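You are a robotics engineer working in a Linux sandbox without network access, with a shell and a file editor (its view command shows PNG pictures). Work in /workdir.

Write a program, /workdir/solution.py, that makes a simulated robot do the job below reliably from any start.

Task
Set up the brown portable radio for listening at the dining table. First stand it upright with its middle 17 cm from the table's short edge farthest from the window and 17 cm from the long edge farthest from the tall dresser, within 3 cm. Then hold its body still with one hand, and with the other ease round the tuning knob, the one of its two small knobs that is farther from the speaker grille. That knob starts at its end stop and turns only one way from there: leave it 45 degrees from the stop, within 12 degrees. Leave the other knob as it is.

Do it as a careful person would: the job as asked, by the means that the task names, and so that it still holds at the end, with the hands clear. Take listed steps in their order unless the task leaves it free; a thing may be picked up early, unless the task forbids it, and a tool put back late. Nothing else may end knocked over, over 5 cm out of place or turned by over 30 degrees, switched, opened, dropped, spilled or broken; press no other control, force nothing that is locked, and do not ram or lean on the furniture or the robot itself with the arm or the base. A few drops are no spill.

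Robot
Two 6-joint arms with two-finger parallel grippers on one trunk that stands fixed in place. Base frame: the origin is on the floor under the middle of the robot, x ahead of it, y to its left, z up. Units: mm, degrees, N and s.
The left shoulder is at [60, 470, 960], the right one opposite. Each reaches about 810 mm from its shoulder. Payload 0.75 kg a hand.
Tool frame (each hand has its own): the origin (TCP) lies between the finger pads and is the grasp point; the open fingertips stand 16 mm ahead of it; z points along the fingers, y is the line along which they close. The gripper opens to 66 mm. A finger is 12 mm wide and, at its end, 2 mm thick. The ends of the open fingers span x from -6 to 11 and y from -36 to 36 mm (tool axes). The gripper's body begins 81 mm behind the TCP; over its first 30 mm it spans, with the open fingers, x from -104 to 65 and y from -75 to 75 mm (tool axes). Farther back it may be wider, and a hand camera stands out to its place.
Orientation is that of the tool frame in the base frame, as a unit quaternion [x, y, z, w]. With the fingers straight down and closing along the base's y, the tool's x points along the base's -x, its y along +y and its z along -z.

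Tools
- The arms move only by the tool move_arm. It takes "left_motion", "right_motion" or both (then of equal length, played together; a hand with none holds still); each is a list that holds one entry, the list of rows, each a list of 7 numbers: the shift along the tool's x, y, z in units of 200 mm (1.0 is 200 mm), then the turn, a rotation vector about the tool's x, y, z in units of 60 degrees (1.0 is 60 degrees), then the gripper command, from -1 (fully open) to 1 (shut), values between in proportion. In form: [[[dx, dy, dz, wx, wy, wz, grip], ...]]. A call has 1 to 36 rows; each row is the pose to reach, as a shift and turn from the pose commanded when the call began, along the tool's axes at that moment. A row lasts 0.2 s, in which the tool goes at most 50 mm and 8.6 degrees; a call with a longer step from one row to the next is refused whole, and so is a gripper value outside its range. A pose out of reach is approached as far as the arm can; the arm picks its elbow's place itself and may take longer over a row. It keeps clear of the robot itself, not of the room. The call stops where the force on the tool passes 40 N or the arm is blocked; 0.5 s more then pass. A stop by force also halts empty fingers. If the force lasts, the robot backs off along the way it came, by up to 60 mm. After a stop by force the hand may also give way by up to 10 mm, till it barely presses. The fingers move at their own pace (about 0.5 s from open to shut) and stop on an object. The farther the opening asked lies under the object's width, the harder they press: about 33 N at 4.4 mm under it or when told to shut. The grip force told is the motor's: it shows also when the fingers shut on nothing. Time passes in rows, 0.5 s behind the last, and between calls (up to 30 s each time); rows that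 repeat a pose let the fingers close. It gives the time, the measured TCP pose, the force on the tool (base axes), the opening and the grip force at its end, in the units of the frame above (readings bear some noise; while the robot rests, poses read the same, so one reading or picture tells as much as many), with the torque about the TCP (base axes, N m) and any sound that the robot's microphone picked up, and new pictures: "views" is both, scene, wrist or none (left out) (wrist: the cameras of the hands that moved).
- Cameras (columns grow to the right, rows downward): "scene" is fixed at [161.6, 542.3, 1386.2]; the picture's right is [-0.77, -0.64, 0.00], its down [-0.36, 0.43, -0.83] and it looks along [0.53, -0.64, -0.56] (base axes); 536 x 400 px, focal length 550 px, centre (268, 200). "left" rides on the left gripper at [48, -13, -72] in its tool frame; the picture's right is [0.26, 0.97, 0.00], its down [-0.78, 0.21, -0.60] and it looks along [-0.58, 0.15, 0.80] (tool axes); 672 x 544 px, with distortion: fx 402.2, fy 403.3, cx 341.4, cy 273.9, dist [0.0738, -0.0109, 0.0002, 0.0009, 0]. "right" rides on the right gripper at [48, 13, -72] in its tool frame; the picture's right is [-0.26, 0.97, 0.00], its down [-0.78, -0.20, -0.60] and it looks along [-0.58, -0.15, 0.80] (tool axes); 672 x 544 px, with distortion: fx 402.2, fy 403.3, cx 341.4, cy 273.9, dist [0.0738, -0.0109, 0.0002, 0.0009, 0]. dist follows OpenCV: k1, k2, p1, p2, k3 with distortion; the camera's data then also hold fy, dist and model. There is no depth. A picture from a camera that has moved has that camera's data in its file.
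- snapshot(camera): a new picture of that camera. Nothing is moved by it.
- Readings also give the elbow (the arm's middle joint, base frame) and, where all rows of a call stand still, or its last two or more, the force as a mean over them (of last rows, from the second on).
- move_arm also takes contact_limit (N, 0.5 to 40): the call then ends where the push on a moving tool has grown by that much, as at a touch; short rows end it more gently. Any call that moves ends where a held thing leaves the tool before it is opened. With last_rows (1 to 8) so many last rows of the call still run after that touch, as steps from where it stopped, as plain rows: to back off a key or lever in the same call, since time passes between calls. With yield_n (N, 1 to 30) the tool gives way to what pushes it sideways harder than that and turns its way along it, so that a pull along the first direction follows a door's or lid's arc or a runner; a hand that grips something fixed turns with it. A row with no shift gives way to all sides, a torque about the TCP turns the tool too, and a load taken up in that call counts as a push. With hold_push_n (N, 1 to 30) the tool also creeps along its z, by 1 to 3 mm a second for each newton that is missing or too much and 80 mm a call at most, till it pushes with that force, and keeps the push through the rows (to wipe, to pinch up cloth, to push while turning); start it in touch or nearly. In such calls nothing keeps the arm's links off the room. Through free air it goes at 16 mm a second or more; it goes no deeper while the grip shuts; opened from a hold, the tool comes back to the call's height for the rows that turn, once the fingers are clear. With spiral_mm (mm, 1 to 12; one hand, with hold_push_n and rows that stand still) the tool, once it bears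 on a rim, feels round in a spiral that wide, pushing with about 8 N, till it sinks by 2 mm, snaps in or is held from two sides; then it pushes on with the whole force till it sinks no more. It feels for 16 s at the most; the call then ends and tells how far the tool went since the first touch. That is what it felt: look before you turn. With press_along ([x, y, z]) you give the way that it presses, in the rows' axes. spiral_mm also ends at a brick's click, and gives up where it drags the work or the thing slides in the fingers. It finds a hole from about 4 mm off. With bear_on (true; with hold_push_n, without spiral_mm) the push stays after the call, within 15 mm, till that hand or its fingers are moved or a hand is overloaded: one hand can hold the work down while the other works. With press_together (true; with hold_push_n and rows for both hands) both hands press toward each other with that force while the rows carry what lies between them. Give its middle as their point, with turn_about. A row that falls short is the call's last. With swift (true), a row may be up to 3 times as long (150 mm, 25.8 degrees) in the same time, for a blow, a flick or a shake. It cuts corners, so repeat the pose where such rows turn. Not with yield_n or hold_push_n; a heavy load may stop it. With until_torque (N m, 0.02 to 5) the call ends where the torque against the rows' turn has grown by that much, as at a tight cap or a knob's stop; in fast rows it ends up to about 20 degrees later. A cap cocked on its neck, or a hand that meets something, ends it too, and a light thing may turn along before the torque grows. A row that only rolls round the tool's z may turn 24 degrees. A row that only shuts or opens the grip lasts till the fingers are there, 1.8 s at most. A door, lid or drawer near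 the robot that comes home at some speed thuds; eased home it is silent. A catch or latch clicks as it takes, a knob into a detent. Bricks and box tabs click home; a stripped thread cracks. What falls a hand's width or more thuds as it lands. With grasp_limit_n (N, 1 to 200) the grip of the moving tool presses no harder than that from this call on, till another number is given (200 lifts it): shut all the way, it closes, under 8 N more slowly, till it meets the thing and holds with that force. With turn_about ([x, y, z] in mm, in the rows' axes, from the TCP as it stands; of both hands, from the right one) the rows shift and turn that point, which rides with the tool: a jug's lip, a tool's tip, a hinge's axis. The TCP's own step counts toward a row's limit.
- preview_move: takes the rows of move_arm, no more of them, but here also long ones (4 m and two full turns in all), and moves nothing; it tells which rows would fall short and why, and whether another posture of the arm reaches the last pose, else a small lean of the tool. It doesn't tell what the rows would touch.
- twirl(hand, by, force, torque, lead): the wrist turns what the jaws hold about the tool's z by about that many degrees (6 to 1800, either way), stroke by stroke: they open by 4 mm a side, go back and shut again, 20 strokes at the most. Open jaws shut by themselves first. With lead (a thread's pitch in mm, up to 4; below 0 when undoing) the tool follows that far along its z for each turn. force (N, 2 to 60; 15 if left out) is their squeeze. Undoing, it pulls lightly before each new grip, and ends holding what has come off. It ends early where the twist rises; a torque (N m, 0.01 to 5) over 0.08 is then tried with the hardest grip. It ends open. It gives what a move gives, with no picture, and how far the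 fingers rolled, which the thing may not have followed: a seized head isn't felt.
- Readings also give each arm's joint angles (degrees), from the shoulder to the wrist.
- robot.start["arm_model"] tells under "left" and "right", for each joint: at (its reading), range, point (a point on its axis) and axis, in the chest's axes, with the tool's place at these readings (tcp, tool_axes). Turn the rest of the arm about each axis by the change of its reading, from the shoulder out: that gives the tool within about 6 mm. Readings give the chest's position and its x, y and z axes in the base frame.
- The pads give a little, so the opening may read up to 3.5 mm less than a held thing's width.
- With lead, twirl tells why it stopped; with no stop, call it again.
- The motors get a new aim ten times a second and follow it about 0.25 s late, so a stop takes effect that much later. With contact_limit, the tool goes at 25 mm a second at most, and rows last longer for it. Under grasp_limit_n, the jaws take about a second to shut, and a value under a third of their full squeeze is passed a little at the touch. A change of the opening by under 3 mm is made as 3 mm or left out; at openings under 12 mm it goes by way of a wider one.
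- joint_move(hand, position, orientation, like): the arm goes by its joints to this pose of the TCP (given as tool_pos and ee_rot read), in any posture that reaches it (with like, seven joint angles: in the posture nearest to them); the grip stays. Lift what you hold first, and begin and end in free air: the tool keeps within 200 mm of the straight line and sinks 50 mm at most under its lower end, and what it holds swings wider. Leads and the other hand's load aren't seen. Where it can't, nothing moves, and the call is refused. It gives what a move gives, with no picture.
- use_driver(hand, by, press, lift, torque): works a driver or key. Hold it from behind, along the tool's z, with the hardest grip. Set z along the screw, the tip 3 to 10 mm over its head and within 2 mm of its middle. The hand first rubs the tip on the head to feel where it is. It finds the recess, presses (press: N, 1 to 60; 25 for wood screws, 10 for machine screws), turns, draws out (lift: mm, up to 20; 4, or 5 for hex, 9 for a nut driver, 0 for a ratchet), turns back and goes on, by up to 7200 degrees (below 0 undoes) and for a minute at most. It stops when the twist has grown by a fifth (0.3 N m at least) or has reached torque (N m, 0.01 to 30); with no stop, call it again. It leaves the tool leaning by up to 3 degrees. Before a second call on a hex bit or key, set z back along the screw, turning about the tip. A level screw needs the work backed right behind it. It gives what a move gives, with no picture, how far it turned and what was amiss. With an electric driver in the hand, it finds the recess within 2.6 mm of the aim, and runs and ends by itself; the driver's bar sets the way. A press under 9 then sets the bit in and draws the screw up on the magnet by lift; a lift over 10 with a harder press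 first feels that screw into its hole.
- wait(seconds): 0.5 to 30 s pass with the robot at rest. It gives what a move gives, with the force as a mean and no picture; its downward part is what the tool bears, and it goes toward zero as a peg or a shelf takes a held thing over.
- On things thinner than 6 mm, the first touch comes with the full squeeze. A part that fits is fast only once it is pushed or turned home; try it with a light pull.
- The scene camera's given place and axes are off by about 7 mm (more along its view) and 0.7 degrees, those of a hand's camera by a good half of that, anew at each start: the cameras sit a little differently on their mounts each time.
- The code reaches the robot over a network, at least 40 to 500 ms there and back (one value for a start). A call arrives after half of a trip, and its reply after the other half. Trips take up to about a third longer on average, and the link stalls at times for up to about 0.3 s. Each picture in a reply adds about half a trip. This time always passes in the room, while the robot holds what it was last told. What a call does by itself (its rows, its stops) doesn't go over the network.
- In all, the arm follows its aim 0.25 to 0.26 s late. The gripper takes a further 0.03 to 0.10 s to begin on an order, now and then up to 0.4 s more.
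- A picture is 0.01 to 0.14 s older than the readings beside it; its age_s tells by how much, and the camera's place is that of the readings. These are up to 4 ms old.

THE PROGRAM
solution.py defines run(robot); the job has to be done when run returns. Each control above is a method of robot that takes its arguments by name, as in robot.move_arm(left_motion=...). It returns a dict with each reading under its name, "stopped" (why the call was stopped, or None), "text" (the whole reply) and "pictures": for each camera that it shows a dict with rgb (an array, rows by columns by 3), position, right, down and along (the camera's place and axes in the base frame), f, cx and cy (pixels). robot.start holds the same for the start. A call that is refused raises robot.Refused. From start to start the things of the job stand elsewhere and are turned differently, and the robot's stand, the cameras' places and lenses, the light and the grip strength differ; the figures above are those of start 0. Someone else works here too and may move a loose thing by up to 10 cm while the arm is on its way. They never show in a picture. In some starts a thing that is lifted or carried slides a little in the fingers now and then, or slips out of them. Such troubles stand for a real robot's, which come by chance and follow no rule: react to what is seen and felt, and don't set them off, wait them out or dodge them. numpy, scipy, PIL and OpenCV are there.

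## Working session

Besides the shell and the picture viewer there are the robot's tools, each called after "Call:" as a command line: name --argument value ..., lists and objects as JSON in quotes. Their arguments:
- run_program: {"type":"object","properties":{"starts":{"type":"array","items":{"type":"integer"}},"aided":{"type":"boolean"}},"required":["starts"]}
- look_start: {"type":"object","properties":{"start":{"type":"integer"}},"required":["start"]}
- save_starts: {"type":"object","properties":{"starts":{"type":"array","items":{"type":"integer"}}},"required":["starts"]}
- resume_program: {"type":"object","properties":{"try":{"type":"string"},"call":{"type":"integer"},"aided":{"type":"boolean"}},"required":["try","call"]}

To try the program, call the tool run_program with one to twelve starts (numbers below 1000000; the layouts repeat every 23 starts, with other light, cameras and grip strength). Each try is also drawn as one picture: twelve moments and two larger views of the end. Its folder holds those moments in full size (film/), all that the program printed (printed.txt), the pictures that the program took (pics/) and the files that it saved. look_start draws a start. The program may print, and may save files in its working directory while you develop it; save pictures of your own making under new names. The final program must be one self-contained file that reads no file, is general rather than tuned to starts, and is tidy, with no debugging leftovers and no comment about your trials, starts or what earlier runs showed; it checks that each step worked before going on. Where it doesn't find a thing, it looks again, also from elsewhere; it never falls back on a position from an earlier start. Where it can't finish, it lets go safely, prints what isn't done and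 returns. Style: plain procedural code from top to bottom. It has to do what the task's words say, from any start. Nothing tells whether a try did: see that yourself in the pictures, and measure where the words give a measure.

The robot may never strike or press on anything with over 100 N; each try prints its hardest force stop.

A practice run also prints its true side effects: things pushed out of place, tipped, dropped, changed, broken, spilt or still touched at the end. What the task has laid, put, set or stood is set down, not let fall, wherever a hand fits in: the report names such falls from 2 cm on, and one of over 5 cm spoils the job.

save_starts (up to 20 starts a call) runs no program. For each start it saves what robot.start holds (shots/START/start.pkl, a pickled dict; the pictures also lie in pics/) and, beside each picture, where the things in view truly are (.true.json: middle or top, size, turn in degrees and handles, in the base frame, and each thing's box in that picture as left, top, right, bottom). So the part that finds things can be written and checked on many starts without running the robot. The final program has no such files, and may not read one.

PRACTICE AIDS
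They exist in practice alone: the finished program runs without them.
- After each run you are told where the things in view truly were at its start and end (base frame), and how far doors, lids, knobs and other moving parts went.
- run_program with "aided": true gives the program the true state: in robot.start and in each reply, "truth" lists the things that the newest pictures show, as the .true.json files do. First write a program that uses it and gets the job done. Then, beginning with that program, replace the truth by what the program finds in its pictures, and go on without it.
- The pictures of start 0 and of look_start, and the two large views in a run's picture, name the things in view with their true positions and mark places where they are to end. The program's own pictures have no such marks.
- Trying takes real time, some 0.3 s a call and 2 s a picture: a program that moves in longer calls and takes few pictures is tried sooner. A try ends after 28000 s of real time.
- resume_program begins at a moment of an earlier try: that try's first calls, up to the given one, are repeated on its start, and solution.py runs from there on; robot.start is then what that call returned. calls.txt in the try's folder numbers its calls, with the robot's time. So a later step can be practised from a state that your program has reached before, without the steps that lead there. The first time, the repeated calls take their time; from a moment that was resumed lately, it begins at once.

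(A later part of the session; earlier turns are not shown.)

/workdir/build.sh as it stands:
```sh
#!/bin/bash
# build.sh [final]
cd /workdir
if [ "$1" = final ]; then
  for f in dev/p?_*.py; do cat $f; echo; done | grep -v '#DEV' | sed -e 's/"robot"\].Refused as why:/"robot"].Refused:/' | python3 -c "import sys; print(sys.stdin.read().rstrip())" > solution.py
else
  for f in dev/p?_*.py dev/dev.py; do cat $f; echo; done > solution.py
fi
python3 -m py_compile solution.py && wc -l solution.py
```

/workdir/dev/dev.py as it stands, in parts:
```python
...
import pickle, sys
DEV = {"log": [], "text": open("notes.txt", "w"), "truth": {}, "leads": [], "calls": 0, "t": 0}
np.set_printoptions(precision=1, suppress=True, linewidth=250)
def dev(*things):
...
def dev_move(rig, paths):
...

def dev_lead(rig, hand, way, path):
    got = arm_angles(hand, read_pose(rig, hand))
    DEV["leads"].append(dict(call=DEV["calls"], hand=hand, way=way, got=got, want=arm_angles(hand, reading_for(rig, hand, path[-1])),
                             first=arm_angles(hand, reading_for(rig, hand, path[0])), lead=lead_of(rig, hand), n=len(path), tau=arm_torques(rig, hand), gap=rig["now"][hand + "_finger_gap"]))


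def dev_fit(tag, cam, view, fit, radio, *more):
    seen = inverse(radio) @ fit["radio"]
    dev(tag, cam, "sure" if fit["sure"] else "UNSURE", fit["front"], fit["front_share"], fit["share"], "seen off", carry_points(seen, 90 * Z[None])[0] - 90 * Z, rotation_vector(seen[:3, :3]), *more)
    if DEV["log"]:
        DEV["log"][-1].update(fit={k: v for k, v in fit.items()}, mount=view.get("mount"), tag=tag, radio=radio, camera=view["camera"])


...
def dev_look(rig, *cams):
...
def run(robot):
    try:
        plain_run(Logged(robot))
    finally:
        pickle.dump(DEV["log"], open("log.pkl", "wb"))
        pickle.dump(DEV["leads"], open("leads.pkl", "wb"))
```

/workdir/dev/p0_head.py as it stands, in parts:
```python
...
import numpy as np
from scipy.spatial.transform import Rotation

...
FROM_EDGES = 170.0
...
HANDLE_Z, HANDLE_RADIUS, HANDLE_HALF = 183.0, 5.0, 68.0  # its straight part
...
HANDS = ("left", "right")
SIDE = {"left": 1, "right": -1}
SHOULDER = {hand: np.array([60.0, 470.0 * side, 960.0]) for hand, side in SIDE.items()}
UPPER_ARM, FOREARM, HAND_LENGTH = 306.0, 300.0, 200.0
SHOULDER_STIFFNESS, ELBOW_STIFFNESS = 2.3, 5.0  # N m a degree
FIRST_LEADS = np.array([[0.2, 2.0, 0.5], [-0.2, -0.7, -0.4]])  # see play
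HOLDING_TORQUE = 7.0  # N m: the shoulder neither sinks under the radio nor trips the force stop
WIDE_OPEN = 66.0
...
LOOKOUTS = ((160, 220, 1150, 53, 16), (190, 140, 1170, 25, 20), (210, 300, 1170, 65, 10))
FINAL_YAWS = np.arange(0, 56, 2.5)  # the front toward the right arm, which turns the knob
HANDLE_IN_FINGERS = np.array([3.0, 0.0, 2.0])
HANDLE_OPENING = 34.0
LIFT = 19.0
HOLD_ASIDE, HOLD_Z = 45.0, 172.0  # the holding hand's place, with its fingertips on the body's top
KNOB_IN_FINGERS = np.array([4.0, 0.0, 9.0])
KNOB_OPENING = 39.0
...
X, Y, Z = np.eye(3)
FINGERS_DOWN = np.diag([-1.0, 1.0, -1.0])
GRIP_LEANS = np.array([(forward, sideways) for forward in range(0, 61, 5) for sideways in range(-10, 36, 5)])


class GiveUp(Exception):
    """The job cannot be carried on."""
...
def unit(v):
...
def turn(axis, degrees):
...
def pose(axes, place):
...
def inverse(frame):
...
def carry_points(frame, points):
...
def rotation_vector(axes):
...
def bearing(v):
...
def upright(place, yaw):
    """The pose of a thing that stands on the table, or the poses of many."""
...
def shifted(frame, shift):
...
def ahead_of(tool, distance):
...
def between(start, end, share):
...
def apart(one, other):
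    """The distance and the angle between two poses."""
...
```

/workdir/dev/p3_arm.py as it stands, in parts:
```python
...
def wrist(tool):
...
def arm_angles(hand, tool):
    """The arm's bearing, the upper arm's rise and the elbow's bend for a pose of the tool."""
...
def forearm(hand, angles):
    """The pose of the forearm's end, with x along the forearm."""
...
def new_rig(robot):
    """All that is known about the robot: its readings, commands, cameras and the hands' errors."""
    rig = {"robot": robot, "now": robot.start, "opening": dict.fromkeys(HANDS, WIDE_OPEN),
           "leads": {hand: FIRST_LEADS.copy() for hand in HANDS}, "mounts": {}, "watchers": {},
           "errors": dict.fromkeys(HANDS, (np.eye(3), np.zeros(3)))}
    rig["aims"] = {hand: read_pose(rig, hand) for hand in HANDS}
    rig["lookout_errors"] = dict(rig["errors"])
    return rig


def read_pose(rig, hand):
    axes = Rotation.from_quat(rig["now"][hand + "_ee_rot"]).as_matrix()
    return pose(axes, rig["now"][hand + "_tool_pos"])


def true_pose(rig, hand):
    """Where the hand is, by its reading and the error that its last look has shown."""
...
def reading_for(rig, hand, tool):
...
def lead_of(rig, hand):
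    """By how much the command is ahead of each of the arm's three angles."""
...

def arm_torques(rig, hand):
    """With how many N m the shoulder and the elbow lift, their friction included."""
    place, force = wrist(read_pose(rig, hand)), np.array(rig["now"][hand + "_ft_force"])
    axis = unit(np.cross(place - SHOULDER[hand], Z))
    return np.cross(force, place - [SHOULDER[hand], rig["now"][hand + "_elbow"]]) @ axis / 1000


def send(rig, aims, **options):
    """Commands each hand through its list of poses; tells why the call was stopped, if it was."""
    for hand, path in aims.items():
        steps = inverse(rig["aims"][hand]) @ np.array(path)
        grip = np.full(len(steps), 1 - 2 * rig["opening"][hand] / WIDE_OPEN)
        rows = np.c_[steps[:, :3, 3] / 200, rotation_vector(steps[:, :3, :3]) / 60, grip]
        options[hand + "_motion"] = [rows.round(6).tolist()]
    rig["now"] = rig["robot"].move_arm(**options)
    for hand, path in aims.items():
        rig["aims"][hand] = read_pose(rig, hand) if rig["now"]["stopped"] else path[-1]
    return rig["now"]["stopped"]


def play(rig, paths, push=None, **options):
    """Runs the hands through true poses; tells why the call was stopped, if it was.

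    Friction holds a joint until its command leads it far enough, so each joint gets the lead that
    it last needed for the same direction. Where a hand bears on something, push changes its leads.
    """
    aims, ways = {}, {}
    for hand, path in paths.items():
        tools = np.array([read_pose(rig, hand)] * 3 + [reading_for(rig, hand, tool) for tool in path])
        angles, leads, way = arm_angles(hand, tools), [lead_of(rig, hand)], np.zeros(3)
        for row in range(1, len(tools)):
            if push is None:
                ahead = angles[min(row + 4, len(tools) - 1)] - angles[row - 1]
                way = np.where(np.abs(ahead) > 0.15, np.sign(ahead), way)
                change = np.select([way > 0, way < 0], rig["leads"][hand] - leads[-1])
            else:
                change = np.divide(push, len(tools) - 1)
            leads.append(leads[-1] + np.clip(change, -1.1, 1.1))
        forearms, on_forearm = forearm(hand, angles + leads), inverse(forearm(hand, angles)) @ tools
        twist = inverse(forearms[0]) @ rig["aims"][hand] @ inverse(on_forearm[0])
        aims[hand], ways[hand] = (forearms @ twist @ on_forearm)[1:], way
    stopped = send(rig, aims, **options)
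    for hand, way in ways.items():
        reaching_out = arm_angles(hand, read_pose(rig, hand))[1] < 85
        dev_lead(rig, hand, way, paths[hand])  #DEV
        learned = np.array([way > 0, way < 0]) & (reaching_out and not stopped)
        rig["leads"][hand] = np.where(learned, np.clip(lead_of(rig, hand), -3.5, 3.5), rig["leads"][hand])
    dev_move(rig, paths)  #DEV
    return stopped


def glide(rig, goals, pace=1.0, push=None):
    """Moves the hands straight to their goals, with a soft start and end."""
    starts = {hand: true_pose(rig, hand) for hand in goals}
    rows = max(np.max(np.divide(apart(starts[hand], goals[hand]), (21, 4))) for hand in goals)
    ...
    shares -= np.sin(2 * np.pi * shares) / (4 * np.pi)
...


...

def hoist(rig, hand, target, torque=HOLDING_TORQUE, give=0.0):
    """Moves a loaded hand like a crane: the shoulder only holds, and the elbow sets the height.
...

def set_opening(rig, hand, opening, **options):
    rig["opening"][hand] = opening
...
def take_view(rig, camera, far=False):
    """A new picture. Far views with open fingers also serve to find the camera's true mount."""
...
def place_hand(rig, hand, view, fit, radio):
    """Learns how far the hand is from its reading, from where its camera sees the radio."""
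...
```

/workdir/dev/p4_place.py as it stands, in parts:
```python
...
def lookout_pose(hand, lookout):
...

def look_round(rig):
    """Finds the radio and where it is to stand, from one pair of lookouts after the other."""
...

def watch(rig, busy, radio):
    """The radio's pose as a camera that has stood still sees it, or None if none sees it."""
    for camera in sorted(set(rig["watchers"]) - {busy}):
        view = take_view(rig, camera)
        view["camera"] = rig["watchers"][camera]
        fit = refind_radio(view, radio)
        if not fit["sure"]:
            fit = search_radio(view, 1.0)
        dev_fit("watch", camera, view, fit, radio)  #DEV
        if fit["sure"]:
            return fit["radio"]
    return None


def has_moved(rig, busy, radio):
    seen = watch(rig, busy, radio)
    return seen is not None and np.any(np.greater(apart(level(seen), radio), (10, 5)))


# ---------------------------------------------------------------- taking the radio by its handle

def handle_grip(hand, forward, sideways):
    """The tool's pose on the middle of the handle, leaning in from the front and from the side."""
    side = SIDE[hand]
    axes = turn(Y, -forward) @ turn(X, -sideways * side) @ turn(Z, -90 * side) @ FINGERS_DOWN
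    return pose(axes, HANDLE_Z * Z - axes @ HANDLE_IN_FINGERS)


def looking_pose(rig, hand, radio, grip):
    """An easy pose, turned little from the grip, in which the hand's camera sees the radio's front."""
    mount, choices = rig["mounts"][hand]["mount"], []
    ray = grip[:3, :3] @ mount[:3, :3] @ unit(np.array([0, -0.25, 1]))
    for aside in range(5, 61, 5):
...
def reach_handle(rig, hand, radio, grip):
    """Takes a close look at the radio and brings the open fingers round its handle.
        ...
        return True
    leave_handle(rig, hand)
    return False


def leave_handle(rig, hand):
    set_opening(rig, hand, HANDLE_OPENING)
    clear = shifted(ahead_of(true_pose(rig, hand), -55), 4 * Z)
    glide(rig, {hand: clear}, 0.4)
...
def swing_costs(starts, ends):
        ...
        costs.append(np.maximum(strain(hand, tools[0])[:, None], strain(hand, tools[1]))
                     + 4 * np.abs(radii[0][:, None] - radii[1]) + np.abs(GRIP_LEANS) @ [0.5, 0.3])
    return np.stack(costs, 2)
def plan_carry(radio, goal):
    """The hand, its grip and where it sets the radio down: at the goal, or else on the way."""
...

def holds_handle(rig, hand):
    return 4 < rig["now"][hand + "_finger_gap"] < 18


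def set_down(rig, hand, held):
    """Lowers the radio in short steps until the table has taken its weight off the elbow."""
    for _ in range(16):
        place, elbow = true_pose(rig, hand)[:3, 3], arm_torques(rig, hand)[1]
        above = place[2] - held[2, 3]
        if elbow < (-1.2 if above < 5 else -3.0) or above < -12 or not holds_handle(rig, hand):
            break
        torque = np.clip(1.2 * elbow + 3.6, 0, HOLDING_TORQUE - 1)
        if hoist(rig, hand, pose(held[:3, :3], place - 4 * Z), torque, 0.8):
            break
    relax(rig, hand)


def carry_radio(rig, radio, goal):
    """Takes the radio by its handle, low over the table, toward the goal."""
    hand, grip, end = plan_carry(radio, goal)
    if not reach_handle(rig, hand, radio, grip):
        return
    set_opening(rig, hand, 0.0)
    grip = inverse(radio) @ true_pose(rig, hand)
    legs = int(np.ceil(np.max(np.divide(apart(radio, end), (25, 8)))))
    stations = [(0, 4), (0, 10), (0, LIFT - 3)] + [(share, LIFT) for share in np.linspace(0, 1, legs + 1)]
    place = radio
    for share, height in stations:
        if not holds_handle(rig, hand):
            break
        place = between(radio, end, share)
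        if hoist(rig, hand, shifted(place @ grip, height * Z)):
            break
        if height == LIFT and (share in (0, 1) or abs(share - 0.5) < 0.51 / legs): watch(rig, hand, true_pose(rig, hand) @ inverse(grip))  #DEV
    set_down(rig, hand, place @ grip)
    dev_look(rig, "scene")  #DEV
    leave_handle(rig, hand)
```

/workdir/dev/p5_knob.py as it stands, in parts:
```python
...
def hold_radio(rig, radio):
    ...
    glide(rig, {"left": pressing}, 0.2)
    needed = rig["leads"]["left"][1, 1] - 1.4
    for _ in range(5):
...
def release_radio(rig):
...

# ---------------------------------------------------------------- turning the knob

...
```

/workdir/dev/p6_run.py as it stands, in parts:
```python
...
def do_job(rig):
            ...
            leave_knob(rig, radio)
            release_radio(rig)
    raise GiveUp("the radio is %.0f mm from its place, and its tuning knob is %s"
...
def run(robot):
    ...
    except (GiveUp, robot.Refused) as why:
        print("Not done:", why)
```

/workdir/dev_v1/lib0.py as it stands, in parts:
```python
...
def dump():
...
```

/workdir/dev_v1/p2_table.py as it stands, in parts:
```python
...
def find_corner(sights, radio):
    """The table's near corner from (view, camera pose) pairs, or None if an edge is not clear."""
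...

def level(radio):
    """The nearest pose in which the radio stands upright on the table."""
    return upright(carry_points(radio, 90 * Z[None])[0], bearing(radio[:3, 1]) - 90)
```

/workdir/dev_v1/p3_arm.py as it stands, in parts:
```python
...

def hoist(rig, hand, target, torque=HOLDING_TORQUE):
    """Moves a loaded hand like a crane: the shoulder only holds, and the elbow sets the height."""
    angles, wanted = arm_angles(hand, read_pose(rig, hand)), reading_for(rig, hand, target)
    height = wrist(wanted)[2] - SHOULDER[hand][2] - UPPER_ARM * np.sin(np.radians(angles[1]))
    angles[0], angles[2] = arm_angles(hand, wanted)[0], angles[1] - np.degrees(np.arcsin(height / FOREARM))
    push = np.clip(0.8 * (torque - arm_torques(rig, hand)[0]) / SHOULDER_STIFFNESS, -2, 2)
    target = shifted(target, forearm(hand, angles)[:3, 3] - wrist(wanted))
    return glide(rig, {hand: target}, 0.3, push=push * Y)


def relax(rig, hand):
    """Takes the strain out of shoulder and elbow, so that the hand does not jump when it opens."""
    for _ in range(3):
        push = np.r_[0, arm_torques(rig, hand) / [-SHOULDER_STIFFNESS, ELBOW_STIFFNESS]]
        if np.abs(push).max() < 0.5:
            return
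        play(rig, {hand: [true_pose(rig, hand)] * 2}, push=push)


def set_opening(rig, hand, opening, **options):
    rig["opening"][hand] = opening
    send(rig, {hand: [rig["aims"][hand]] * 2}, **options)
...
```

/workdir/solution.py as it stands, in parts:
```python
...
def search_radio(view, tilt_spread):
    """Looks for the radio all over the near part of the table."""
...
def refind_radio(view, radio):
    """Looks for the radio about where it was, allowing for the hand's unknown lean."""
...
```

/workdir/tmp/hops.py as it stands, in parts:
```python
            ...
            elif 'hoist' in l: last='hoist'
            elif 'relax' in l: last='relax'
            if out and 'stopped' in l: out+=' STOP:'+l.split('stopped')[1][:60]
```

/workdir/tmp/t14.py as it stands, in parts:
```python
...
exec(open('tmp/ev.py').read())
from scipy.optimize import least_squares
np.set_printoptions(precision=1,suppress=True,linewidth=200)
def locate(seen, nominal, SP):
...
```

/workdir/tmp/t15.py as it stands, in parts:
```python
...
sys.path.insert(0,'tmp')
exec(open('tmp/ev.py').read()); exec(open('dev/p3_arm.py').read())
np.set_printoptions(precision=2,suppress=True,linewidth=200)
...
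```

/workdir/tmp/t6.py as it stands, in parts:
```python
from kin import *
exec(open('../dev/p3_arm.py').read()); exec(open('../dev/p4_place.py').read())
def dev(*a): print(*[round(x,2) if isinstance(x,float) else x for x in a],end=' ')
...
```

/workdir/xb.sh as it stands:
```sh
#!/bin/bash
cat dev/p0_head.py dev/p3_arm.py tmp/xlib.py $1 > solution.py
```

```bash
cd /workdir && python3 - <<'E'
def sub(f, a, b):
    s=open(f).read(); assert s.count(a)==1, (f, a, s.count(a)); open(f,'w').write(s.replace(a,b))
def cut(f, a, b, new):
    s=open(f).read(); i=s.index(a); j=s.index(b,i); open(f,'w').write(s[:i]+new+s[j:])
f='dev/p0_head.py'
sub(f,'from scipy.spatial','from scipy.optimize import least_squares\nfrom scipy.spatial')
cut(f,'SHOULDER_STIFFNESS,','HOLDING_TORQUE','''# The arm's swing, the shoulder's rise and the elbow's bend: N m a degree, and N m each way.
STIFFNESS = np.array([2.3, 2.4, 4.6])
FRICTION = np.array([[0.3, 3.9, 1.5], [-0.3, -2.0, -1.8]])
''')
sub(f,'HANDLE_IN_FINGERS = np.array([3.0, 0.0, 2.0])','HANDLE_IN_FINGERS = np.array([3.0, 0.0, -1.0])')
sub(f,'LIFT = 19.0\n','LIFT = 19.0\nPRESSING_TORQUES = np.array([0.0, -7.0, 3.0])  # about 8 N down, beyond the friction\n')
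f='dev/p3_arm.py'
cut(f,'    rig = {"robot"','def read_pose','''    rig = {"robot": robot, "now": robot.start, "opening": dict.fromkeys(HANDS, WIDE_OPEN),
           "mounts": {}, "watchers": {}, "errors": dict.fromkeys(HANDS, NO_ERROR)}
    rig["aims"] = {hand: read_pose(rig, hand) for hand in HANDS}
    return rig


''')
sub('dev/p0_head.py','FINGERS_DOWN = np.diag([-1.0, 1.0, -1.0])\n','FINGERS_DOWN = np.diag([-1.0, 1.0, -1.0])\nNO_ERROR = np.eye(3), np.zeros(3)\n')
cut(f,'def arm_torques','def send','''def arm_torques(rig, hand):
    """With how many N m the motors drive each of the arm's three angles, friction included."""
    place, force = wrist(read_pose(rig, hand)), np.array(rig["now"][hand + "_ft_force"])
    across = unit(np.cross(place - SHOULDER[hand], Z))
    levers = place - [SHOULDER[hand], SHOULDER[hand], rig["now"][hand + "_elbow"]]
    return (np.cross(force, levers) * [Z, across, -across]).sum(1) / 1000


def moving_leads(rig, hand, tool):
    """The leads that overcome each joint's friction near that pose, upward and downward."""
    stretch = np.linalg.norm((wrist(tool) - SHOULDER[hand])[:2])
    more = (FRICTION * [1, 0.3 + stretch / 750, 1] - arm_torques(rig, hand)) / STIFFNESS
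    return lead_of(rig, hand) + [np.maximum(more[0], 0), np.minimum(more[1], 0)]


''')
cut(f,'def play','def glide','''def play(rig, paths, push=None, **options):
    """Runs the hands through true poses; tells why the call was stopped, if it was.

    Friction holds a joint until its command leads it far enough, so each joint is led the way
    that it has to go. Where a hand bears on something, push changes its leads instead.
    """
    aims = {}
    for hand, path in paths.items():
        tools = np.array([read_pose(rig, hand)] * 3 + [reading_for(rig, hand, tool) for tool in path])
        angles, leads, way = arm_angles(hand, tools), [lead_of(rig, hand)], np.zeros(3)
        for row in range(1, len(tools)):
            if push is None:
                ahead = angles[min(row + 4, len(tools) - 1)] - angles[row - 1]
                way = np.where(np.abs(ahead) > 0.15, np.sign(ahead), way)
                change = np.select([way > 0, way < 0], moving_leads(rig, hand, tools[row]) - leads[-1])
            else:
                change = np.divide(push, len(tools) - 1)
            leads.append(leads[-1] + np.clip(change, -1.1, 1.1))
        forearms, on_forearm = forearm(hand, angles + leads), inverse(forearm(hand, angles)) @ tools
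        twist = inverse(forearms[0]) @ rig["aims"][hand] @ inverse(on_forearm[0])
        aims[hand] = (forearms @ twist @ on_forearm)[1:]
    stopped = send(rig, aims, **options)
    dev_move(rig, paths)  #DEV
    return stopped


''')
cut(f,'def hoist','def set_opening','''def hoist(rig, hand, target, torque=HOLDING_TORQUE):
    """Moves a loaded hand like a crane: the shoulder only holds, and the elbow sets the height."""
    angles, wanted = arm_angles(hand, read_pose(rig, hand)), reading_for(rig, hand, target)
    height = wrist(wanted)[2] - SHOULDER[hand][2] - UPPER_ARM * np.sin(np.radians(angles[1]))
    angles[0] = arm_angles(hand, wanted)[0]
    angles[2] = angles[1] - np.degrees(np.arcsin(np.clip(height / FOREARM, -1, 1)))
    push = np.clip(0.8 * (torque - arm_torques(rig, hand)[1]) / STIFFNESS[1], -2, 2)
    target = shifted(target, forearm(hand, angles)[:3, 3] - wrist(wanted))
    return glide(rig, {hand: target}, 0.3, [0, push, 0])


def bear(rig, hand, torques):
    """Leans on what the hand touches with these torques; tells whether they were reached."""
    for tries_left in range(6, -1, -1):
        push = (torques - arm_torques(rig, hand)) / STIFFNESS
        if np.abs(push).max() < 0.5 or not tries_left:
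            return np.abs(push).max() < 1
        play(rig, {hand: [true_pose(rig, hand)] * 2}, np.clip(push, -1.5, 1.5))


''')
f='dev/p4_place.py'
cut(f,'def look_round','def watch','''def locate(views, fits):
    """The radio's pose that best agrees with where the cameras are, or None if they disagree."""
    def misses(guess):
        result = []
        for camera, fit in fits.items():
            seen, given = upright(guess, guess[2]) @ fit["camera"], views[camera]["camera"]
            place_spread, turn_spread = (14, 1) if camera == "scene" else (9, 3)
            result += [*(seen - given)[:2, 3] / place_spread,
                       rotation_vector(seen[:3, :3] @ given[:3, :3].T)[2] / turn_spread]
        return result

    first = level(next(iter(fits.values()))["radio"])
    best = least_squares(misses, [*first[:2, 3], bearing(first[:3, 0])])
    dev("locate", best.fun)  #DEV
    return upright(best.x, best.x[2]) if np.abs(best.fun).max() < 4 else None


def look_round(rig):
    """Finds the radio and where it is to stand, from one pair of lookouts after the other."""
    rig["errors"], rig["opening"] = dict.fromkeys(HANDS, NO_ERROR), dict.fromkeys(HANDS, WIDE_OPEN)
    for lookout in 2 * LOOKOUTS:
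        glide(rig, {hand: lookout_pose(hand, lookout) for hand in HANDS})
        views = {camera: take_view(rig, camera, far=True) for camera in ("scene",) + HANDS}
        fits = {camera: search_radio(view, 1.0 if camera == "scene" else 3.5)
                for camera, view in views.items()}
        for camera in fits: dev_fit("search", camera, views[camera], fits[camera], np.eye(4))  #DEV
        fits = {camera: fit for camera, fit in fits.items() if fit["sure"]}
        radio = locate(views, fits) if any(hand in fits for hand in HANDS) else None
        if radio is None:
            continue
        cameras = {camera: radio @ fit["camera"] for camera, fit in fits.items()}
        corner = find_corner([(views[camera], cameras[camera]) for camera in fits], radio)
        if corner is None:
            dev("no corner")  #DEV
            continue
        for hand in set(HANDS) & set(fits):
            place_hand(rig, hand, views[hand], fits[hand], radio)
        rig["watchers"] = cameras
        goal = carry_points(corner, np.array([[FROM_EDGES, FROM_EDGES, 0]]))[0, :2]
        dev("survey", radio[:2, 3], bearing(radio[:3, 0]), "goal", goal, "corner yaw", bearing(corner[:3, 0]), "off", radio[:2, 3] - goal)  #DEV
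        return radio, goal
    raise GiveUp("the radio and the table's corner were not both found")


''')
cut(f,'def watch','# ---------------------------------------------------------------- taking the radio','''def watch(rig, busy, radio):
    """The radio's pose as a camera that has stood still sees it, or None if none sees it.

    One picture tells distances poorly, so the radio is taken to be at its expected height.
    """
    for camera in sorted(set(rig["watchers"]) - {busy}):
        view = take_view(rig, camera)
        view["camera"] = rig["watchers"][camera]
        fit = refind_radio(view, radio)
        if not fit["sure"]:
            fit = search_radio(view, 1.0)
        dev_fit("watch", camera, view, fit, radio)  #DEV
        if fit["sure"]:
            seen, expected = middle(fit["radio"]), middle(radio)
            ray = seen - view["camera"][:3, 3]
            return shifted(fit["radio"], ray * (expected[2] - seen[2]) / ray[2])
    return None


def has_moved(rig, busy, radio):
    seen = watch(rig, busy, radio)
    return seen is not None and np.any(np.greater(apart(level(seen), radio), (9, 5)))


def hangs_askew(rig, busy, radio):
    seen = watch(rig, busy, radio)
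    return seen is not None and seen[2, 2] < np.cos(np.radians(8))


''')
sub('dev/p2_table.py','''def level(radio):
    """The nearest pose in which the radio stands upright on the table."""
    return upright(carry_points(radio, 90 * Z[None])[0], bearing(radio[:3, 1]) - 90)
''','''def middle(radio):
    return ahead_of(radio, 90)[:3, 3]


def level(radio):
    """The nearest pose in which the radio stands upright on the table."""
    return upright(middle(radio), bearing(radio[:3, 1]) - 90)
''')
cut(f,'def handle_grip','def looking_pose','''def handle_grip(hand, forward, sideways):
    """The tool's pose on the middle of the handle, leaning in from the front and from the side.

    Slanted fingers bear nearer their tips, so they keep back a little for the radio to hang level.
    """
    side = SIDE[hand]
    axes = turn(Y, -forward) @ turn(X, -sideways * side) @ turn(Z, -90 * side) @ FINGERS_DOWN
    return pose(axes, HANDLE_Z * Z + np.multiply.outer(0.17 * sideways * side, Y) - axes @ HANDLE_IN_FINGERS)


''')
sub(f,'np.abs(GRIP_LEANS) @ [0.5, 0.3]','np.abs(GRIP_LEANS) @ [0.5, 0.5]')
sub(f,'''def leave_handle(rig, hand):
    set_opening(rig, hand, HANDLE_OPENING)
''','''def let_go(rig, hand):
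    """Takes the strain out of the arm, so that the hand does not jump, then opens and draws back."""
    bear(rig, hand, np.zeros(3))
    set_opening(rig, hand, HANDLE_OPENING)
''')
sub(f,'    leave_handle(rig, hand)\n    return False','    let_go(rig, hand)\n    return False')
s=open(f).read()
s=s[:s.index('def holds_handle')]+'''def holds_handle(rig, hand):
    return 4 < rig["now"][hand + "_finger_gap"] < 18


def lower_radio(rig, hand, held):
    """Lowers the radio in short steps until it touches the table or all but does."""
    if not holds_handle(rig, hand):
        rig["now"] = rig["robot"].wait(seconds=0.5)
    for _ in range(7):
        above = true_pose(rig, hand)[2, 3] - held[2, 3]
        if above < 3 or arm_torques(rig, hand)[2] > 0.4 or not holds_handle(rig, hand):
            return
        if hoist(rig, hand, shifted(held, (above - 4) * Z), HOLDING_TORQUE - 1):
            return


def carry_radio(rig, radio, goal):
    """Takes the radio by its handle, low over the table, toward the goal.

    If it slips, hangs askew or touches the table on the way, it is set down where it is.
    """
    hand, grip, end = plan_carry(radio, goal)
    if not reach_handle(rig, hand, radio, grip):
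        return
    set_opening(rig, hand, 0.0)
    grip = inverse(radio) @ true_pose(rig, hand)
    legs = int(np.ceil(np.max(np.divide(apart(radio, end), (25, 8)))))
    stations = [(0, 4), (0, 10), (0, LIFT - 3)] + [(share, LIFT) for share in np.linspace(0, 1, legs + 1)]
    place = radio
    for share, height in stations:
        if not holds_handle(rig, hand):
            break
        place = between(radio, end, share)
        if hoist(rig, hand, shifted(place @ grip, height * Z)):
            break
        if share > 0 and (arm_torques(rig, hand)[2] > 0.8
                          or hangs_askew(rig, hand, true_pose(rig, hand) @ inverse(grip))):
            dev("askew")  #DEV
            break
    lower_radio(rig, hand, place @ grip)
    let_go(rig, hand)
'''
s=s.replace('''    bear(rig, hand, np.zeros(3))
''','''    bear(rig, hand, np.zeros(3))
    dev_look(rig, "scene")  #DEV
''')
open(f,'w').write(s)
f='dev/p5_knob.py'
cut(f,'    needed = rig["leads"]','# ---------------------------------------------------------------- turning','''    presses = bear(rig, "left", PRESSING_TORQUES)
    set_opening(rig, "left", 0.0)
    dev_look(rig, "scene")  #DEV
    dev("hold", true_pose(rig, "left")[:3, 3] - pressing[:3, 3], presses)  #DEV
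    if presses and holds_handle(rig, "left") and apart(true_pose(rig, "left"), pressing)[0] < 14:
        return True
    let_go(rig, "left")
    return False


''')
f='dev/p6_run.py'
sub(f,'release_radio(rig)','let_go(rig, "left")')
sub(f,'''        print("Not done:", why)
''','''        print("Not done:", why)
        for hand in ("right", "left"):
            if rig["opening"][hand] < HANDLE_OPENING:
                let_go(rig, hand)
''')
f='dev/dev.py'
cut(f,'def dev_lead','def dev_fit','')
sub(f,'''
        pickle.dump(DEV["leads"], open("leads.pkl", "wb"))''','')
sub(f,'"leads": [], ','')
sub('tmp/hops.py',"elif 'relax' in l","elif 'bear' in l")
E
./build.sh && python3 -m pyflakes solution.py 2>/dev/null | head; sed -n '/^def hold_radio/,/^# ---/p' solution.py; cat tmp/t11.py
```

```text
1149 solution.py
def hold_radio(rig, radio):
    """The left hand grips the handle and presses its fingertips on the body; tells if it does."""
    leans = np.arange(20, 51, 5)
    grips = shifted(handle_grip("left", 0, leans), HOLD_ASIDE * Y)
    grip = grips[np.argmin(strain("left", radio @ grips) + leans / 2)]
    if not reach_handle(rig, "left", radio, grip):
        return False
    set_opening(rig, "left", 17.0)
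    pressing = radio @ ahead_of(grip, (HOLD_Z - grip[2, 3]) / grip[2, 2])
    glide(rig, {"left": pressing}, 0.2)
    presses = bear(rig, "left", PRESSING_TORQUES)
    set_opening(rig, "left", 0.0)
    dev_look(rig, "scene")  #DEV
    dev("hold", true_pose(rig, "left")[:3, 3] - pressing[:3, 3], presses)  #DEV
    if presses and holds_handle(rig, "left") and apart(true_pose(rig, "left"), pressing)[0] < 14:
        return True
    let_go(rig, "left")
    return False


# ---------------------------------------------------------------- turning the knob
from t9 import *
for f in ('p3_arm','p4_place'): exec(open(f'/workdir/dev/{f}.py').read())
GRIP_LEANS=grid(np.arange(0,61,5),np.arange(-10,36,5))
msg=[]
def dev(*a): msg.append(' '.join('%.0f'%x if isinstance(x,float) else str(x) for x in a[1:]))
def joints(h,T):
    a=arm_angles(h,T); r,L,q4,q5=geom(h,T); best=None
    for q6 in (-90,0,90):
        q,e=ik(h,T,np.array([-a[0]*SIDE[h],90-a[1],0,a[2],-q4*SIDE[h],q5,q6]))
        if e<1 and q[5]>0: q[6]=(q[6]+180)%360-180; return np.delete(q,2)
if __name__=='__main__':
  for k,(x,y,gx,gy) in LAY.items():
    radio=upright((x,y),0); goal=upright((gx,gy),0)
    for hop in range(3):
        t=time.time(); h,g,end=plan_carry(radio,goal); print(k,msg[-1],joints(h,radio@g),joints(h,end@g),'%.1fs'%(time.time()-t)); radio=end
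        if np.linalg.norm(end[:2,3]-goal[:2,3])<1: break
```

```bash
cd /workdir && sed -i 's/HOLD_ASIDE, HOLD_Z = 45.0/HOLD_ASIDE, HOLD_Z = 40.0/' dev/p0_head.py && sed -i 's/goal=upright((gx,gy),0)/goal=np.array([gx,gy],float)/; s/goal\[:2,3\])<1/goal)<1/' tmp/t11.py && ./build.sh && cd tmp && python3 t11.py 2>&1 | cut -c1-150
```

```text
1149 solution.py
0 64 left [50 15] [488. 106.] 50 [ 43.  41.  64. -37.  31. -30.] [ 56.  41.  64. -53.  79.  23.] 0.0s
1 51 right [50 -5] [453.  71.] 40 [ 54.  40.  65. -52.  58. -11.] [ 60.  41.  65. -38.  34. -43.] 0.0s
2 80 right [45 30] [453.  71.] 48 [ 40.  44.  60.  -1.  24. -62.] [  45.   44.   60.   49.   44. -132.] 0.0s
3 26 left [ 0 35] [488. 106.] 32 [ 22.  23.  88.  38.  60. -84.] [ 36.  23.  88.  20.  38. -34.] 0.0s
4 23 left [25 10] [453.  71.] 22 [ 40.  32.  70. -10.  53. -49.] [ 53.  32.  70. -24.  63.  -9.] 0.0s
5 35 right [50 10] [453.  71.] 22 [ 54.  40.  67. -49.  42. -13.] [ 59.  40.  67. -38.  31. -33.] 0.0s
6 81 right [45 35] [513.  60.] 20 [ 59.  44.  61. -29.  24. -25.] [  45.   44.   61.   37.   27. -106.] 0.2s
6 24 left [10 30] [453.   0.] 22 [ 40.  33.  69.  10.  47. -37.] [ 50.  33.  69.   1.  46. -21.] 0.0s
7 41 left [45 10] [453.  71.] 35 [ 61.  38.  67. -44.  49. -12.] [ 60.  38.  67. -48.  73.  15.] 0.0s
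8 17 left [ 0 25] [488. 106.] 25 [ 18.  28.  76.  25.  70. -80.] [ 36.  28.  76.  14.  55. -35.] 0.0s
9 32 right [45  5] [523.   0.] 30 [ 61.  38.  67. -45.  54. -11.] [ 48.  38.  67. -15.  31. -64.] 0.0s
10 25 left [30 10] [453.  71.] 20 [ 27.  31.  74.  -5.  44. -63.] [ 54.  31.  74. -30.  60.  -7.] 0.0s
11 77 right [40 35] [488.  35.] 38 [ 40.  44.  59.  13.  27. -72.] [  40.   43.   60.   48.   47. -125.] 0.0s
12 46 left [35 35] [453. -71.] 7 [ 43.  38.  68.  13.  27. -67.] [ 57.  38.  67. -21.  29. -22.] 0.0s
13 61 left [25 35] [453. -70.] 7 [ 38.  39.  63.  21.  40. -71.] [ 54.  40.  62.  -4.  36. -34.] 0.0s
14 17 left [ 0 15] [453.  71.] 30 [ 26.  33.  65.  14.  76. -67.] [ 44.  33.  65.   4.  67. -17.] 0.0s
15 93 left [60 10] [513. -61.] -20 [ 51.  44.  65. -65.  37.  -2.] [ 55.  44.  64. -58.  25. -17.] 0.2s
15 30 right [ 5 35] [ 453. -141.] 35 [ 37.  32.  72.  21.  45. -45.] [  27.   32.   72.   36.   79. -108.] 0.0s
16 32 left [50  0] [488. 106.] 25 [ 36.  39.  68. -46.  39. -27.] [ 56.  38.  68. -53.  72.   8.] 0.0s
17 44 left [45 10] [523. 142.] 42 [ 52.  38.  67. -40.  43. -21.] [ 50.  38.  67. -48.  71.  13.] 0.0s
18 20 left [15 10] [488. 106.] 22 [ 26.  33.  65.   3.  64. -67.] [ 44.  33.  66. -10.  66. -22.] 0.0s
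19 40 right [50 15] [453.  71.] 20 [ 70.  38.  69. -54.  49.   2.] [ 58.  38.  69. -35.  27. -34.] 0.0s
20 20 left [25  5] [488. 106.] 18 [ 36.  33.  68. -12.  56. -50.] [ 47.  33.  68. -22.  65. -19.] 0.0s
21 14 left [ 0 25] [453.  71.] 20 [ 24.  28.  76.  25.  67. -74.] [ 41.  28.  76.  14.  55. -35.] 0.0s
22 35 left [40 10] [453.  71.] 32 [ 42.  36.  68. -27.  41. -37.] [ 58.  36.  69. -43.  70.  11.] 0.0s
```

Call:
run_program --starts '[2,3,5,7,8,9,13,14,16,19,11,6]' --aided true

```text
start 2: the program ran to its end; ended at 159 s after 101 calls; force stops 0; side effects: none; picture: runs/015_start2/film.png
truly, at the start (base frame, mm): radio middle [600.0, -22.0, 856.0], turned -90.0 degrees; dining table top [1061.0, 283.0, 760.0], turned -135.0 degrees; radio tuning knob middle [548.0, -121.0, 816.0], turned to 0.0 degrees (shut 0.0, open 270.0); radio volume knob middle [548.0, -74.0, 816.0], turned to 0.0 degrees (shut 0.0, open 270.0)
truly, at the end (base frame, mm): radio middle [452.0, 87.0, 856.0], turned -48.0 degrees; radio tuning knob middle [481.0, -21.0, 816.0], turned to 44.7 degrees (shut 0.0, open 270.0)
truly, parts that move: radio tuning knob turns from 0 (shut) to 270 (open) degrees: 0 at the start, 0 to 44.8 on the way, 44.7 at the end; radio volume knob turns from 0 (shut) to 270 (open) degrees: 0 at the start, 0 to 0 on the way, 0 at the end
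Done: the radio stands 11 mm from its place, with its tuning knob turned.

start 3: the program ran to its end; ended at 129 s after 88 calls; force stops 0; side effects: none; picture: runs/015_start3/film.png
truly, at the start (base frame, mm): radio middle [477.0, 182.0, 856.0], turned -90.0 degrees; dining table top [1096.0, 318.0, 760.0], turned -135.0 degrees; radio tuning knob middle [426.0, 84.0, 816.0], turned to 0.0 degrees (shut 0.0, open 270.0); radio volume knob middle [426.0, 130.0, 816.0], turned to 0.0 degrees (shut 0.0, open 270.0)
truly, at the end (base frame, mm): radio middle [493.0, 109.0, 856.0], turned -60.0 degrees; dining table top [1096.0, 318.0, 760.0], turned -135.0 degrees; radio tuning knob middle [499.0, -2.0, 816.0], turned to 44.1 degrees (shut 0.0, open 270.0)
truly, parts that move: radio tuning knob turns from 0 (shut) to 270 (open) degrees: 0 at the start, 0 to 44.1 on the way, 44.1 at the end; radio volume knob turns from 0 (shut) to 270 (open) degrees: 0 at the start, 0 to 0 on the way, 0 at the end
Done: the radio stands 4 mm from its place, with its tuning knob turned.

start 5: the program ran to its end; ended at 172 s after 121 calls; force stops 0; side effects: none; picture: runs/015_start5/film.png
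truly, at the start (base frame, mm): radio middle [520.0, -13.0, 856.0], turned -90.0 degrees; dining table top [1061.0, 283.0, 760.0], turned -135.0 degrees; radio tuning knob middle [468.0, -112.0, 816.0], turned to 0.0 degrees (shut 0.0, open 270.0); radio volume knob middle [468.0, -65.0, 816.0], turned to 0.0 degrees (shut 0.0, open 270.0)
truly, at the end (base frame, mm): radio middle [456.0, 74.0, 856.0], turned -74.0 degrees; dining table top [1061.0, 283.0, 760.0], turned -135.0 degrees; radio tuning knob middle [434.0, -36.0, 816.0], turned to 45.4 degrees (shut 0.0, open 270.0)
truly, parts that move: radio tuning knob turns from 0 (shut) to 270 (open) degrees: 0 at the start, 0 to 45.4 on the way, 45.4 at the end; radio volume knob turns from 0 (shut) to 270 (open) degrees: 0 at the start, 0 to 0 on the way, 0 at the end
Done: the radio stands 2 mm from its place, with its tuning knob turned.

start 7: the program ran to its end; ended at 176 s after 94 calls; force stops 0; side effects: none; picture: runs/015_start7/film.png
truly, at the start (base frame, mm): radio middle [455.0, -18.0, 856.0], turned -90.0 degrees; dining table top [1061.0, 283.0, 760.0], turned -135.0 degrees; radio tuning knob middle [404.0, -116.0, 816.0], turned to 0.0 degrees (shut 0.0, open 270.0); radio volume knob middle [404.0, -70.0, 816.0], turned to 0.0 degrees (shut 0.0, open 270.0)
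truly, at the end (base frame, mm): radio middle [459.0, 75.0, 856.0], turned -53.0 degrees; dining table top [1061.0, 283.0, 760.0], turned -135.0 degrees; radio tuning knob middle [477.0, -35.0, 816.0], turned to 46.0 degrees (shut 0.0, open 270.0)
truly, parts that move: radio tuning knob turns from 0 (shut) to 270 (open) degrees: 0 at the start, 0 to 46 on the way, 46 at the end; radio volume knob turns from 0 (shut) to 270 (open) degrees: 0 at the start, 0 to 0 on the way, 0 at the end
Done: the radio stands 3 mm from its place, with its tuning knob turned.

start 8: the program ran to its end; ended at 164 s after 101 calls; force stops 0; side effects: none; picture: runs/015_start8/film.png
truly, at the start (base frame, mm): radio middle [523.0, 237.0, 856.0], turned -90.0 degrees; dining table top [1096.0, 318.0, 760.0], turned -135.0 degrees; radio tuning knob middle [472.0, 138.0, 816.0], turned to 0.0 degrees (shut 0.0, open 270.0); radio volume knob middle [472.0, 185.0, 816.0], turned to 0.0 degrees (shut 0.0, open 270.0)
truly, at the end (base frame, mm): radio middle [490.0, 114.0, 856.0], turned -71.0 degrees; radio tuning knob middle [474.0, 4.0, 816.0], turned to 39.5 degrees (shut 0.0, open 270.0)
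truly, parts that move: radio tuning knob turns from 0 (shut) to 270 (open) degrees: 0 at the start, 0 to 46.6 on the way, 39.5 at the end; radio volume knob turns from 0 (shut) to 270 (open) degrees: 0 at the start, 0 to 0 on the way, 0 at the end
Done: the radio stands 7 mm from its place, with its tuning knob turned.

start 9: the program ran to its end; ended at 191 s after 115 calls; force stops 0; side effects: none; picture: runs/015_start9/film.png
truly, at the start (base frame, mm): radio middle [456.0, -1.0, 856.0], turned -90.0 degrees; dining table top [1131.0, 212.0, 760.0], turned -135.0 degrees; radio tuning knob middle [405.0, -100.0, 816.0], turned to 0.0 degrees (shut 0.0, open 270.0); radio volume knob middle [405.0, -53.0, 816.0], turned to 0.0 degrees (shut 0.0, open 270.0)
truly, at the end (base frame, mm): radio middle [524.0, 3.0, 856.0], turned -67.0 degrees; radio tuning knob middle [514.0, -108.0, 816.0], turned to 43.0 degrees (shut 0.0, open 270.0)
truly, parts that move: radio tuning knob turns from 0 (shut) to 270 (open) degrees: 0 at the start, 0 to 43 on the way, 43 at the end; radio volume knob turns from 0 (shut) to 270 (open) degrees: 0 at the start, 0 to 0 on the way, 0 at the end
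Done: the radio stands 2 mm from its place, with its tuning knob turned.

start 13: the program ran to its end; ended at 131 s after 90 calls; force stops 0; side effects: none; picture: runs/015_start13/film.png
truly, at the start (base frame, mm): radio middle [544.0, 23.0, 856.0], turned -90.0 degrees; radio tuning knob middle [493.0, -75.0, 816.0], turned to 0.0 degrees (shut 0.0, open 270.0); radio volume knob middle [493.0, -29.0, 816.0], turned to 0.0 degrees (shut 0.0, open 270.0)
truly, at the end (base frame, mm): radio middle [457.0, -60.0, 856.0], turned -75.0 degrees; radio tuning knob middle [434.0, -168.0, 816.0], turned to 45.3 degrees (shut 0.0, open 270.0); radio volume knob middle [421.0, -123.0, 816.0], turned to 0.0 degrees (shut 0.0, open 270.0)
truly, parts that move: radio tuning knob turns from 0 (shut) to 270 (open) degrees: 0 at the start, 0 to 45.3 on the way, 45.3 at the end; radio volume knob turns from 0 (shut) to 270 (open) degrees: 0 at the start, 0 to 0 on the way, 0 at the end
Done: the radio stands 8 mm from its place, with its tuning knob turned.

start 14: the program ran to its end; ended at 146 s after 92 calls; force stops 0; side effects: none; picture: runs/015_start14/film.png
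truly, at the start (base frame, mm): radio middle [521.0, 199.0, 856.0], turned -90.0 degrees; dining table top [1061.0, 283.0, 760.0], turned -135.0 degrees; radio tuning knob middle [470.0, 101.0, 816.0], turned to 0.0 degrees (shut 0.0, open 270.0); radio volume knob middle [470.0, 147.0, 816.0], turned to 0.0 degrees (shut 0.0, open 270.0)
truly, at the end (base frame, mm): radio middle [461.0, 64.0, 856.0], turned -77.0 degrees; radio tuning knob middle [432.0, -43.0, 816.0], turned to 45.6 degrees (shut 0.0, open 270.0)
truly, parts that move: radio tuning knob turns from 0 (shut) to 270 (open) degrees: 0 at the start, 0 to 45.6 on the way, 45.6 at the end; radio volume knob turns from 0 (shut) to 270 (open) degrees: 0 at the start, 0 to 0 on the way, 0 at the end
Done: the radio stands 9 mm from its place, with its tuning knob turned.

start 16: the program ran to its end; ended at 173 s after 119 calls; force stops 0; side effects: none; picture: runs/015_start16/film.png
truly, at the start (base frame, mm): radio middle [636.0, 170.0, 856.0], turned -90.0 degrees; dining table top [1096.0, 318.0, 760.0], turned -135.0 degrees; radio tuning knob middle [585.0, 72.0, 816.0], turned to 0.0 degrees (shut 0.0, open 270.0); radio volume knob middle [585.0, 118.0, 816.0], turned to 0.0 degrees (shut 0.0, open 270.0)
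truly, at the end (base frame, mm): radio middle [493.0, 111.0, 856.0], turned -61.0 degrees; radio tuning knob middle [497.0, 0.0, 816.0], turned to 45.1 degrees (shut 0.0, open 270.0)
truly, parts that move: radio tuning knob turns from 0 (shut) to 270 (open) degrees: 0 at the start, 0 to 45.1 on the way, 45.1 at the end; radio volume knob turns from 0 (shut) to 270 (open) degrees: 0 at the start, 0 to 0 on the way, 0 at the end
Done: the radio stands 6 mm from its place, with its tuning knob turned.

start 19: the program ran to its end; ended at 135 s after 94 calls; force stops 0; side effects: none; picture: runs/015_start19/film.png
truly, at the start (base frame, mm): radio middle [384.0, 69.0, 856.0], turned -90.0 degrees; dining table top [1061.0, 283.0, 760.0], turned -135.0 degrees; radio tuning knob middle [333.0, -30.0, 816.0], turned to 0.0 degrees (shut 0.0, open 270.0); radio volume knob middle [333.0, 17.0, 816.0], turned to 0.0 degrees (shut 0.0, open 270.0)
truly, at the end (base frame, mm): radio middle [466.0, 79.0, 856.0], turned -63.0 degrees; radio tuning knob middle [465.0, -33.0, 816.0], turned to 45.8 degrees (shut 0.0, open 270.0)
truly, parts that move: radio tuning knob turns from 0 (shut) to 270 (open) degrees: 0 at the start, 0 to 45.8 on the way, 45.8 at the end; radio volume knob turns from 0 (shut) to 270 (open) degrees: 0 at the start, 0 to 0.2 on the way, 0 at the end
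Done: the radio stands 11 mm from its place, with its tuning knob turned.

start 11: the program ran to its end; ended at 146 s after 97 calls; force stops 0; side effects: none; picture: runs/015_start11/film.png
truly, at the start (base frame, mm): radio middle [581.0, -3.0, 856.0], turned -90.0 degrees; radio tuning knob middle [529.0, -102.0, 816.0], turned to 0.0 degrees (shut 0.0, open 270.0); radio volume knob middle [529.0, -55.0, 816.0], turned to 0.0 degrees (shut 0.0, open 270.0)
truly, at the end (base frame, mm): radio middle [488.0, 44.0, 856.0], turned -57.0 degrees; radio tuning knob middle [499.0, -66.0, 816.0], turned to 43.2 degrees (shut 0.0, open 270.0)
truly, parts that move: radio tuning knob turns from 0 (shut) to 270 (open) degrees: 0 at the start, 0 to 43.2 on the way, 43.2 at the end; radio volume knob turns from 0 (shut) to 270 (open) degrees: 0 at the start, 0 to 0 on the way, 0 at the end
Done: the radio stands 7 mm from its place, with its tuning knob turned.

start 6: the program ran to its end; ended at 224 s after 132 calls; force stops 0; side effects: none; picture: runs/015_start6/film.png
truly, at the start (base frame, mm): radio middle [455.0, 110.0, 856.0], turned -90.0 degrees; dining table top [1061.0, 212.0, 760.0], turned -135.0 degrees; radio tuning knob middle [404.0, 11.0, 816.0], turned to 0.0 degrees (shut 0.0, open 270.0); radio volume knob middle [404.0, 58.0, 816.0], turned to 0.0 degrees (shut 0.0, open 270.0)
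truly, at the end (base frame, mm): radio middle [458.0, 1.0, 856.0], turned -70.0 degrees; radio tuning knob middle [443.0, -110.0, 816.0], turned to 44.3 degrees (shut 0.0, open 270.0)
truly, parts that move: radio tuning knob turns from 0 (shut) to 270 (open) degrees: 0 at the start, 0 to 44.3 on the way, 44.3 at the end; radio volume knob turns from 0 (shut) to 270 (open) degrees: 0 at the start, 0 to 0 on the way, 0 at the end
Done: the radio stands 3 mm from its place, with its tuning knob turned.
```

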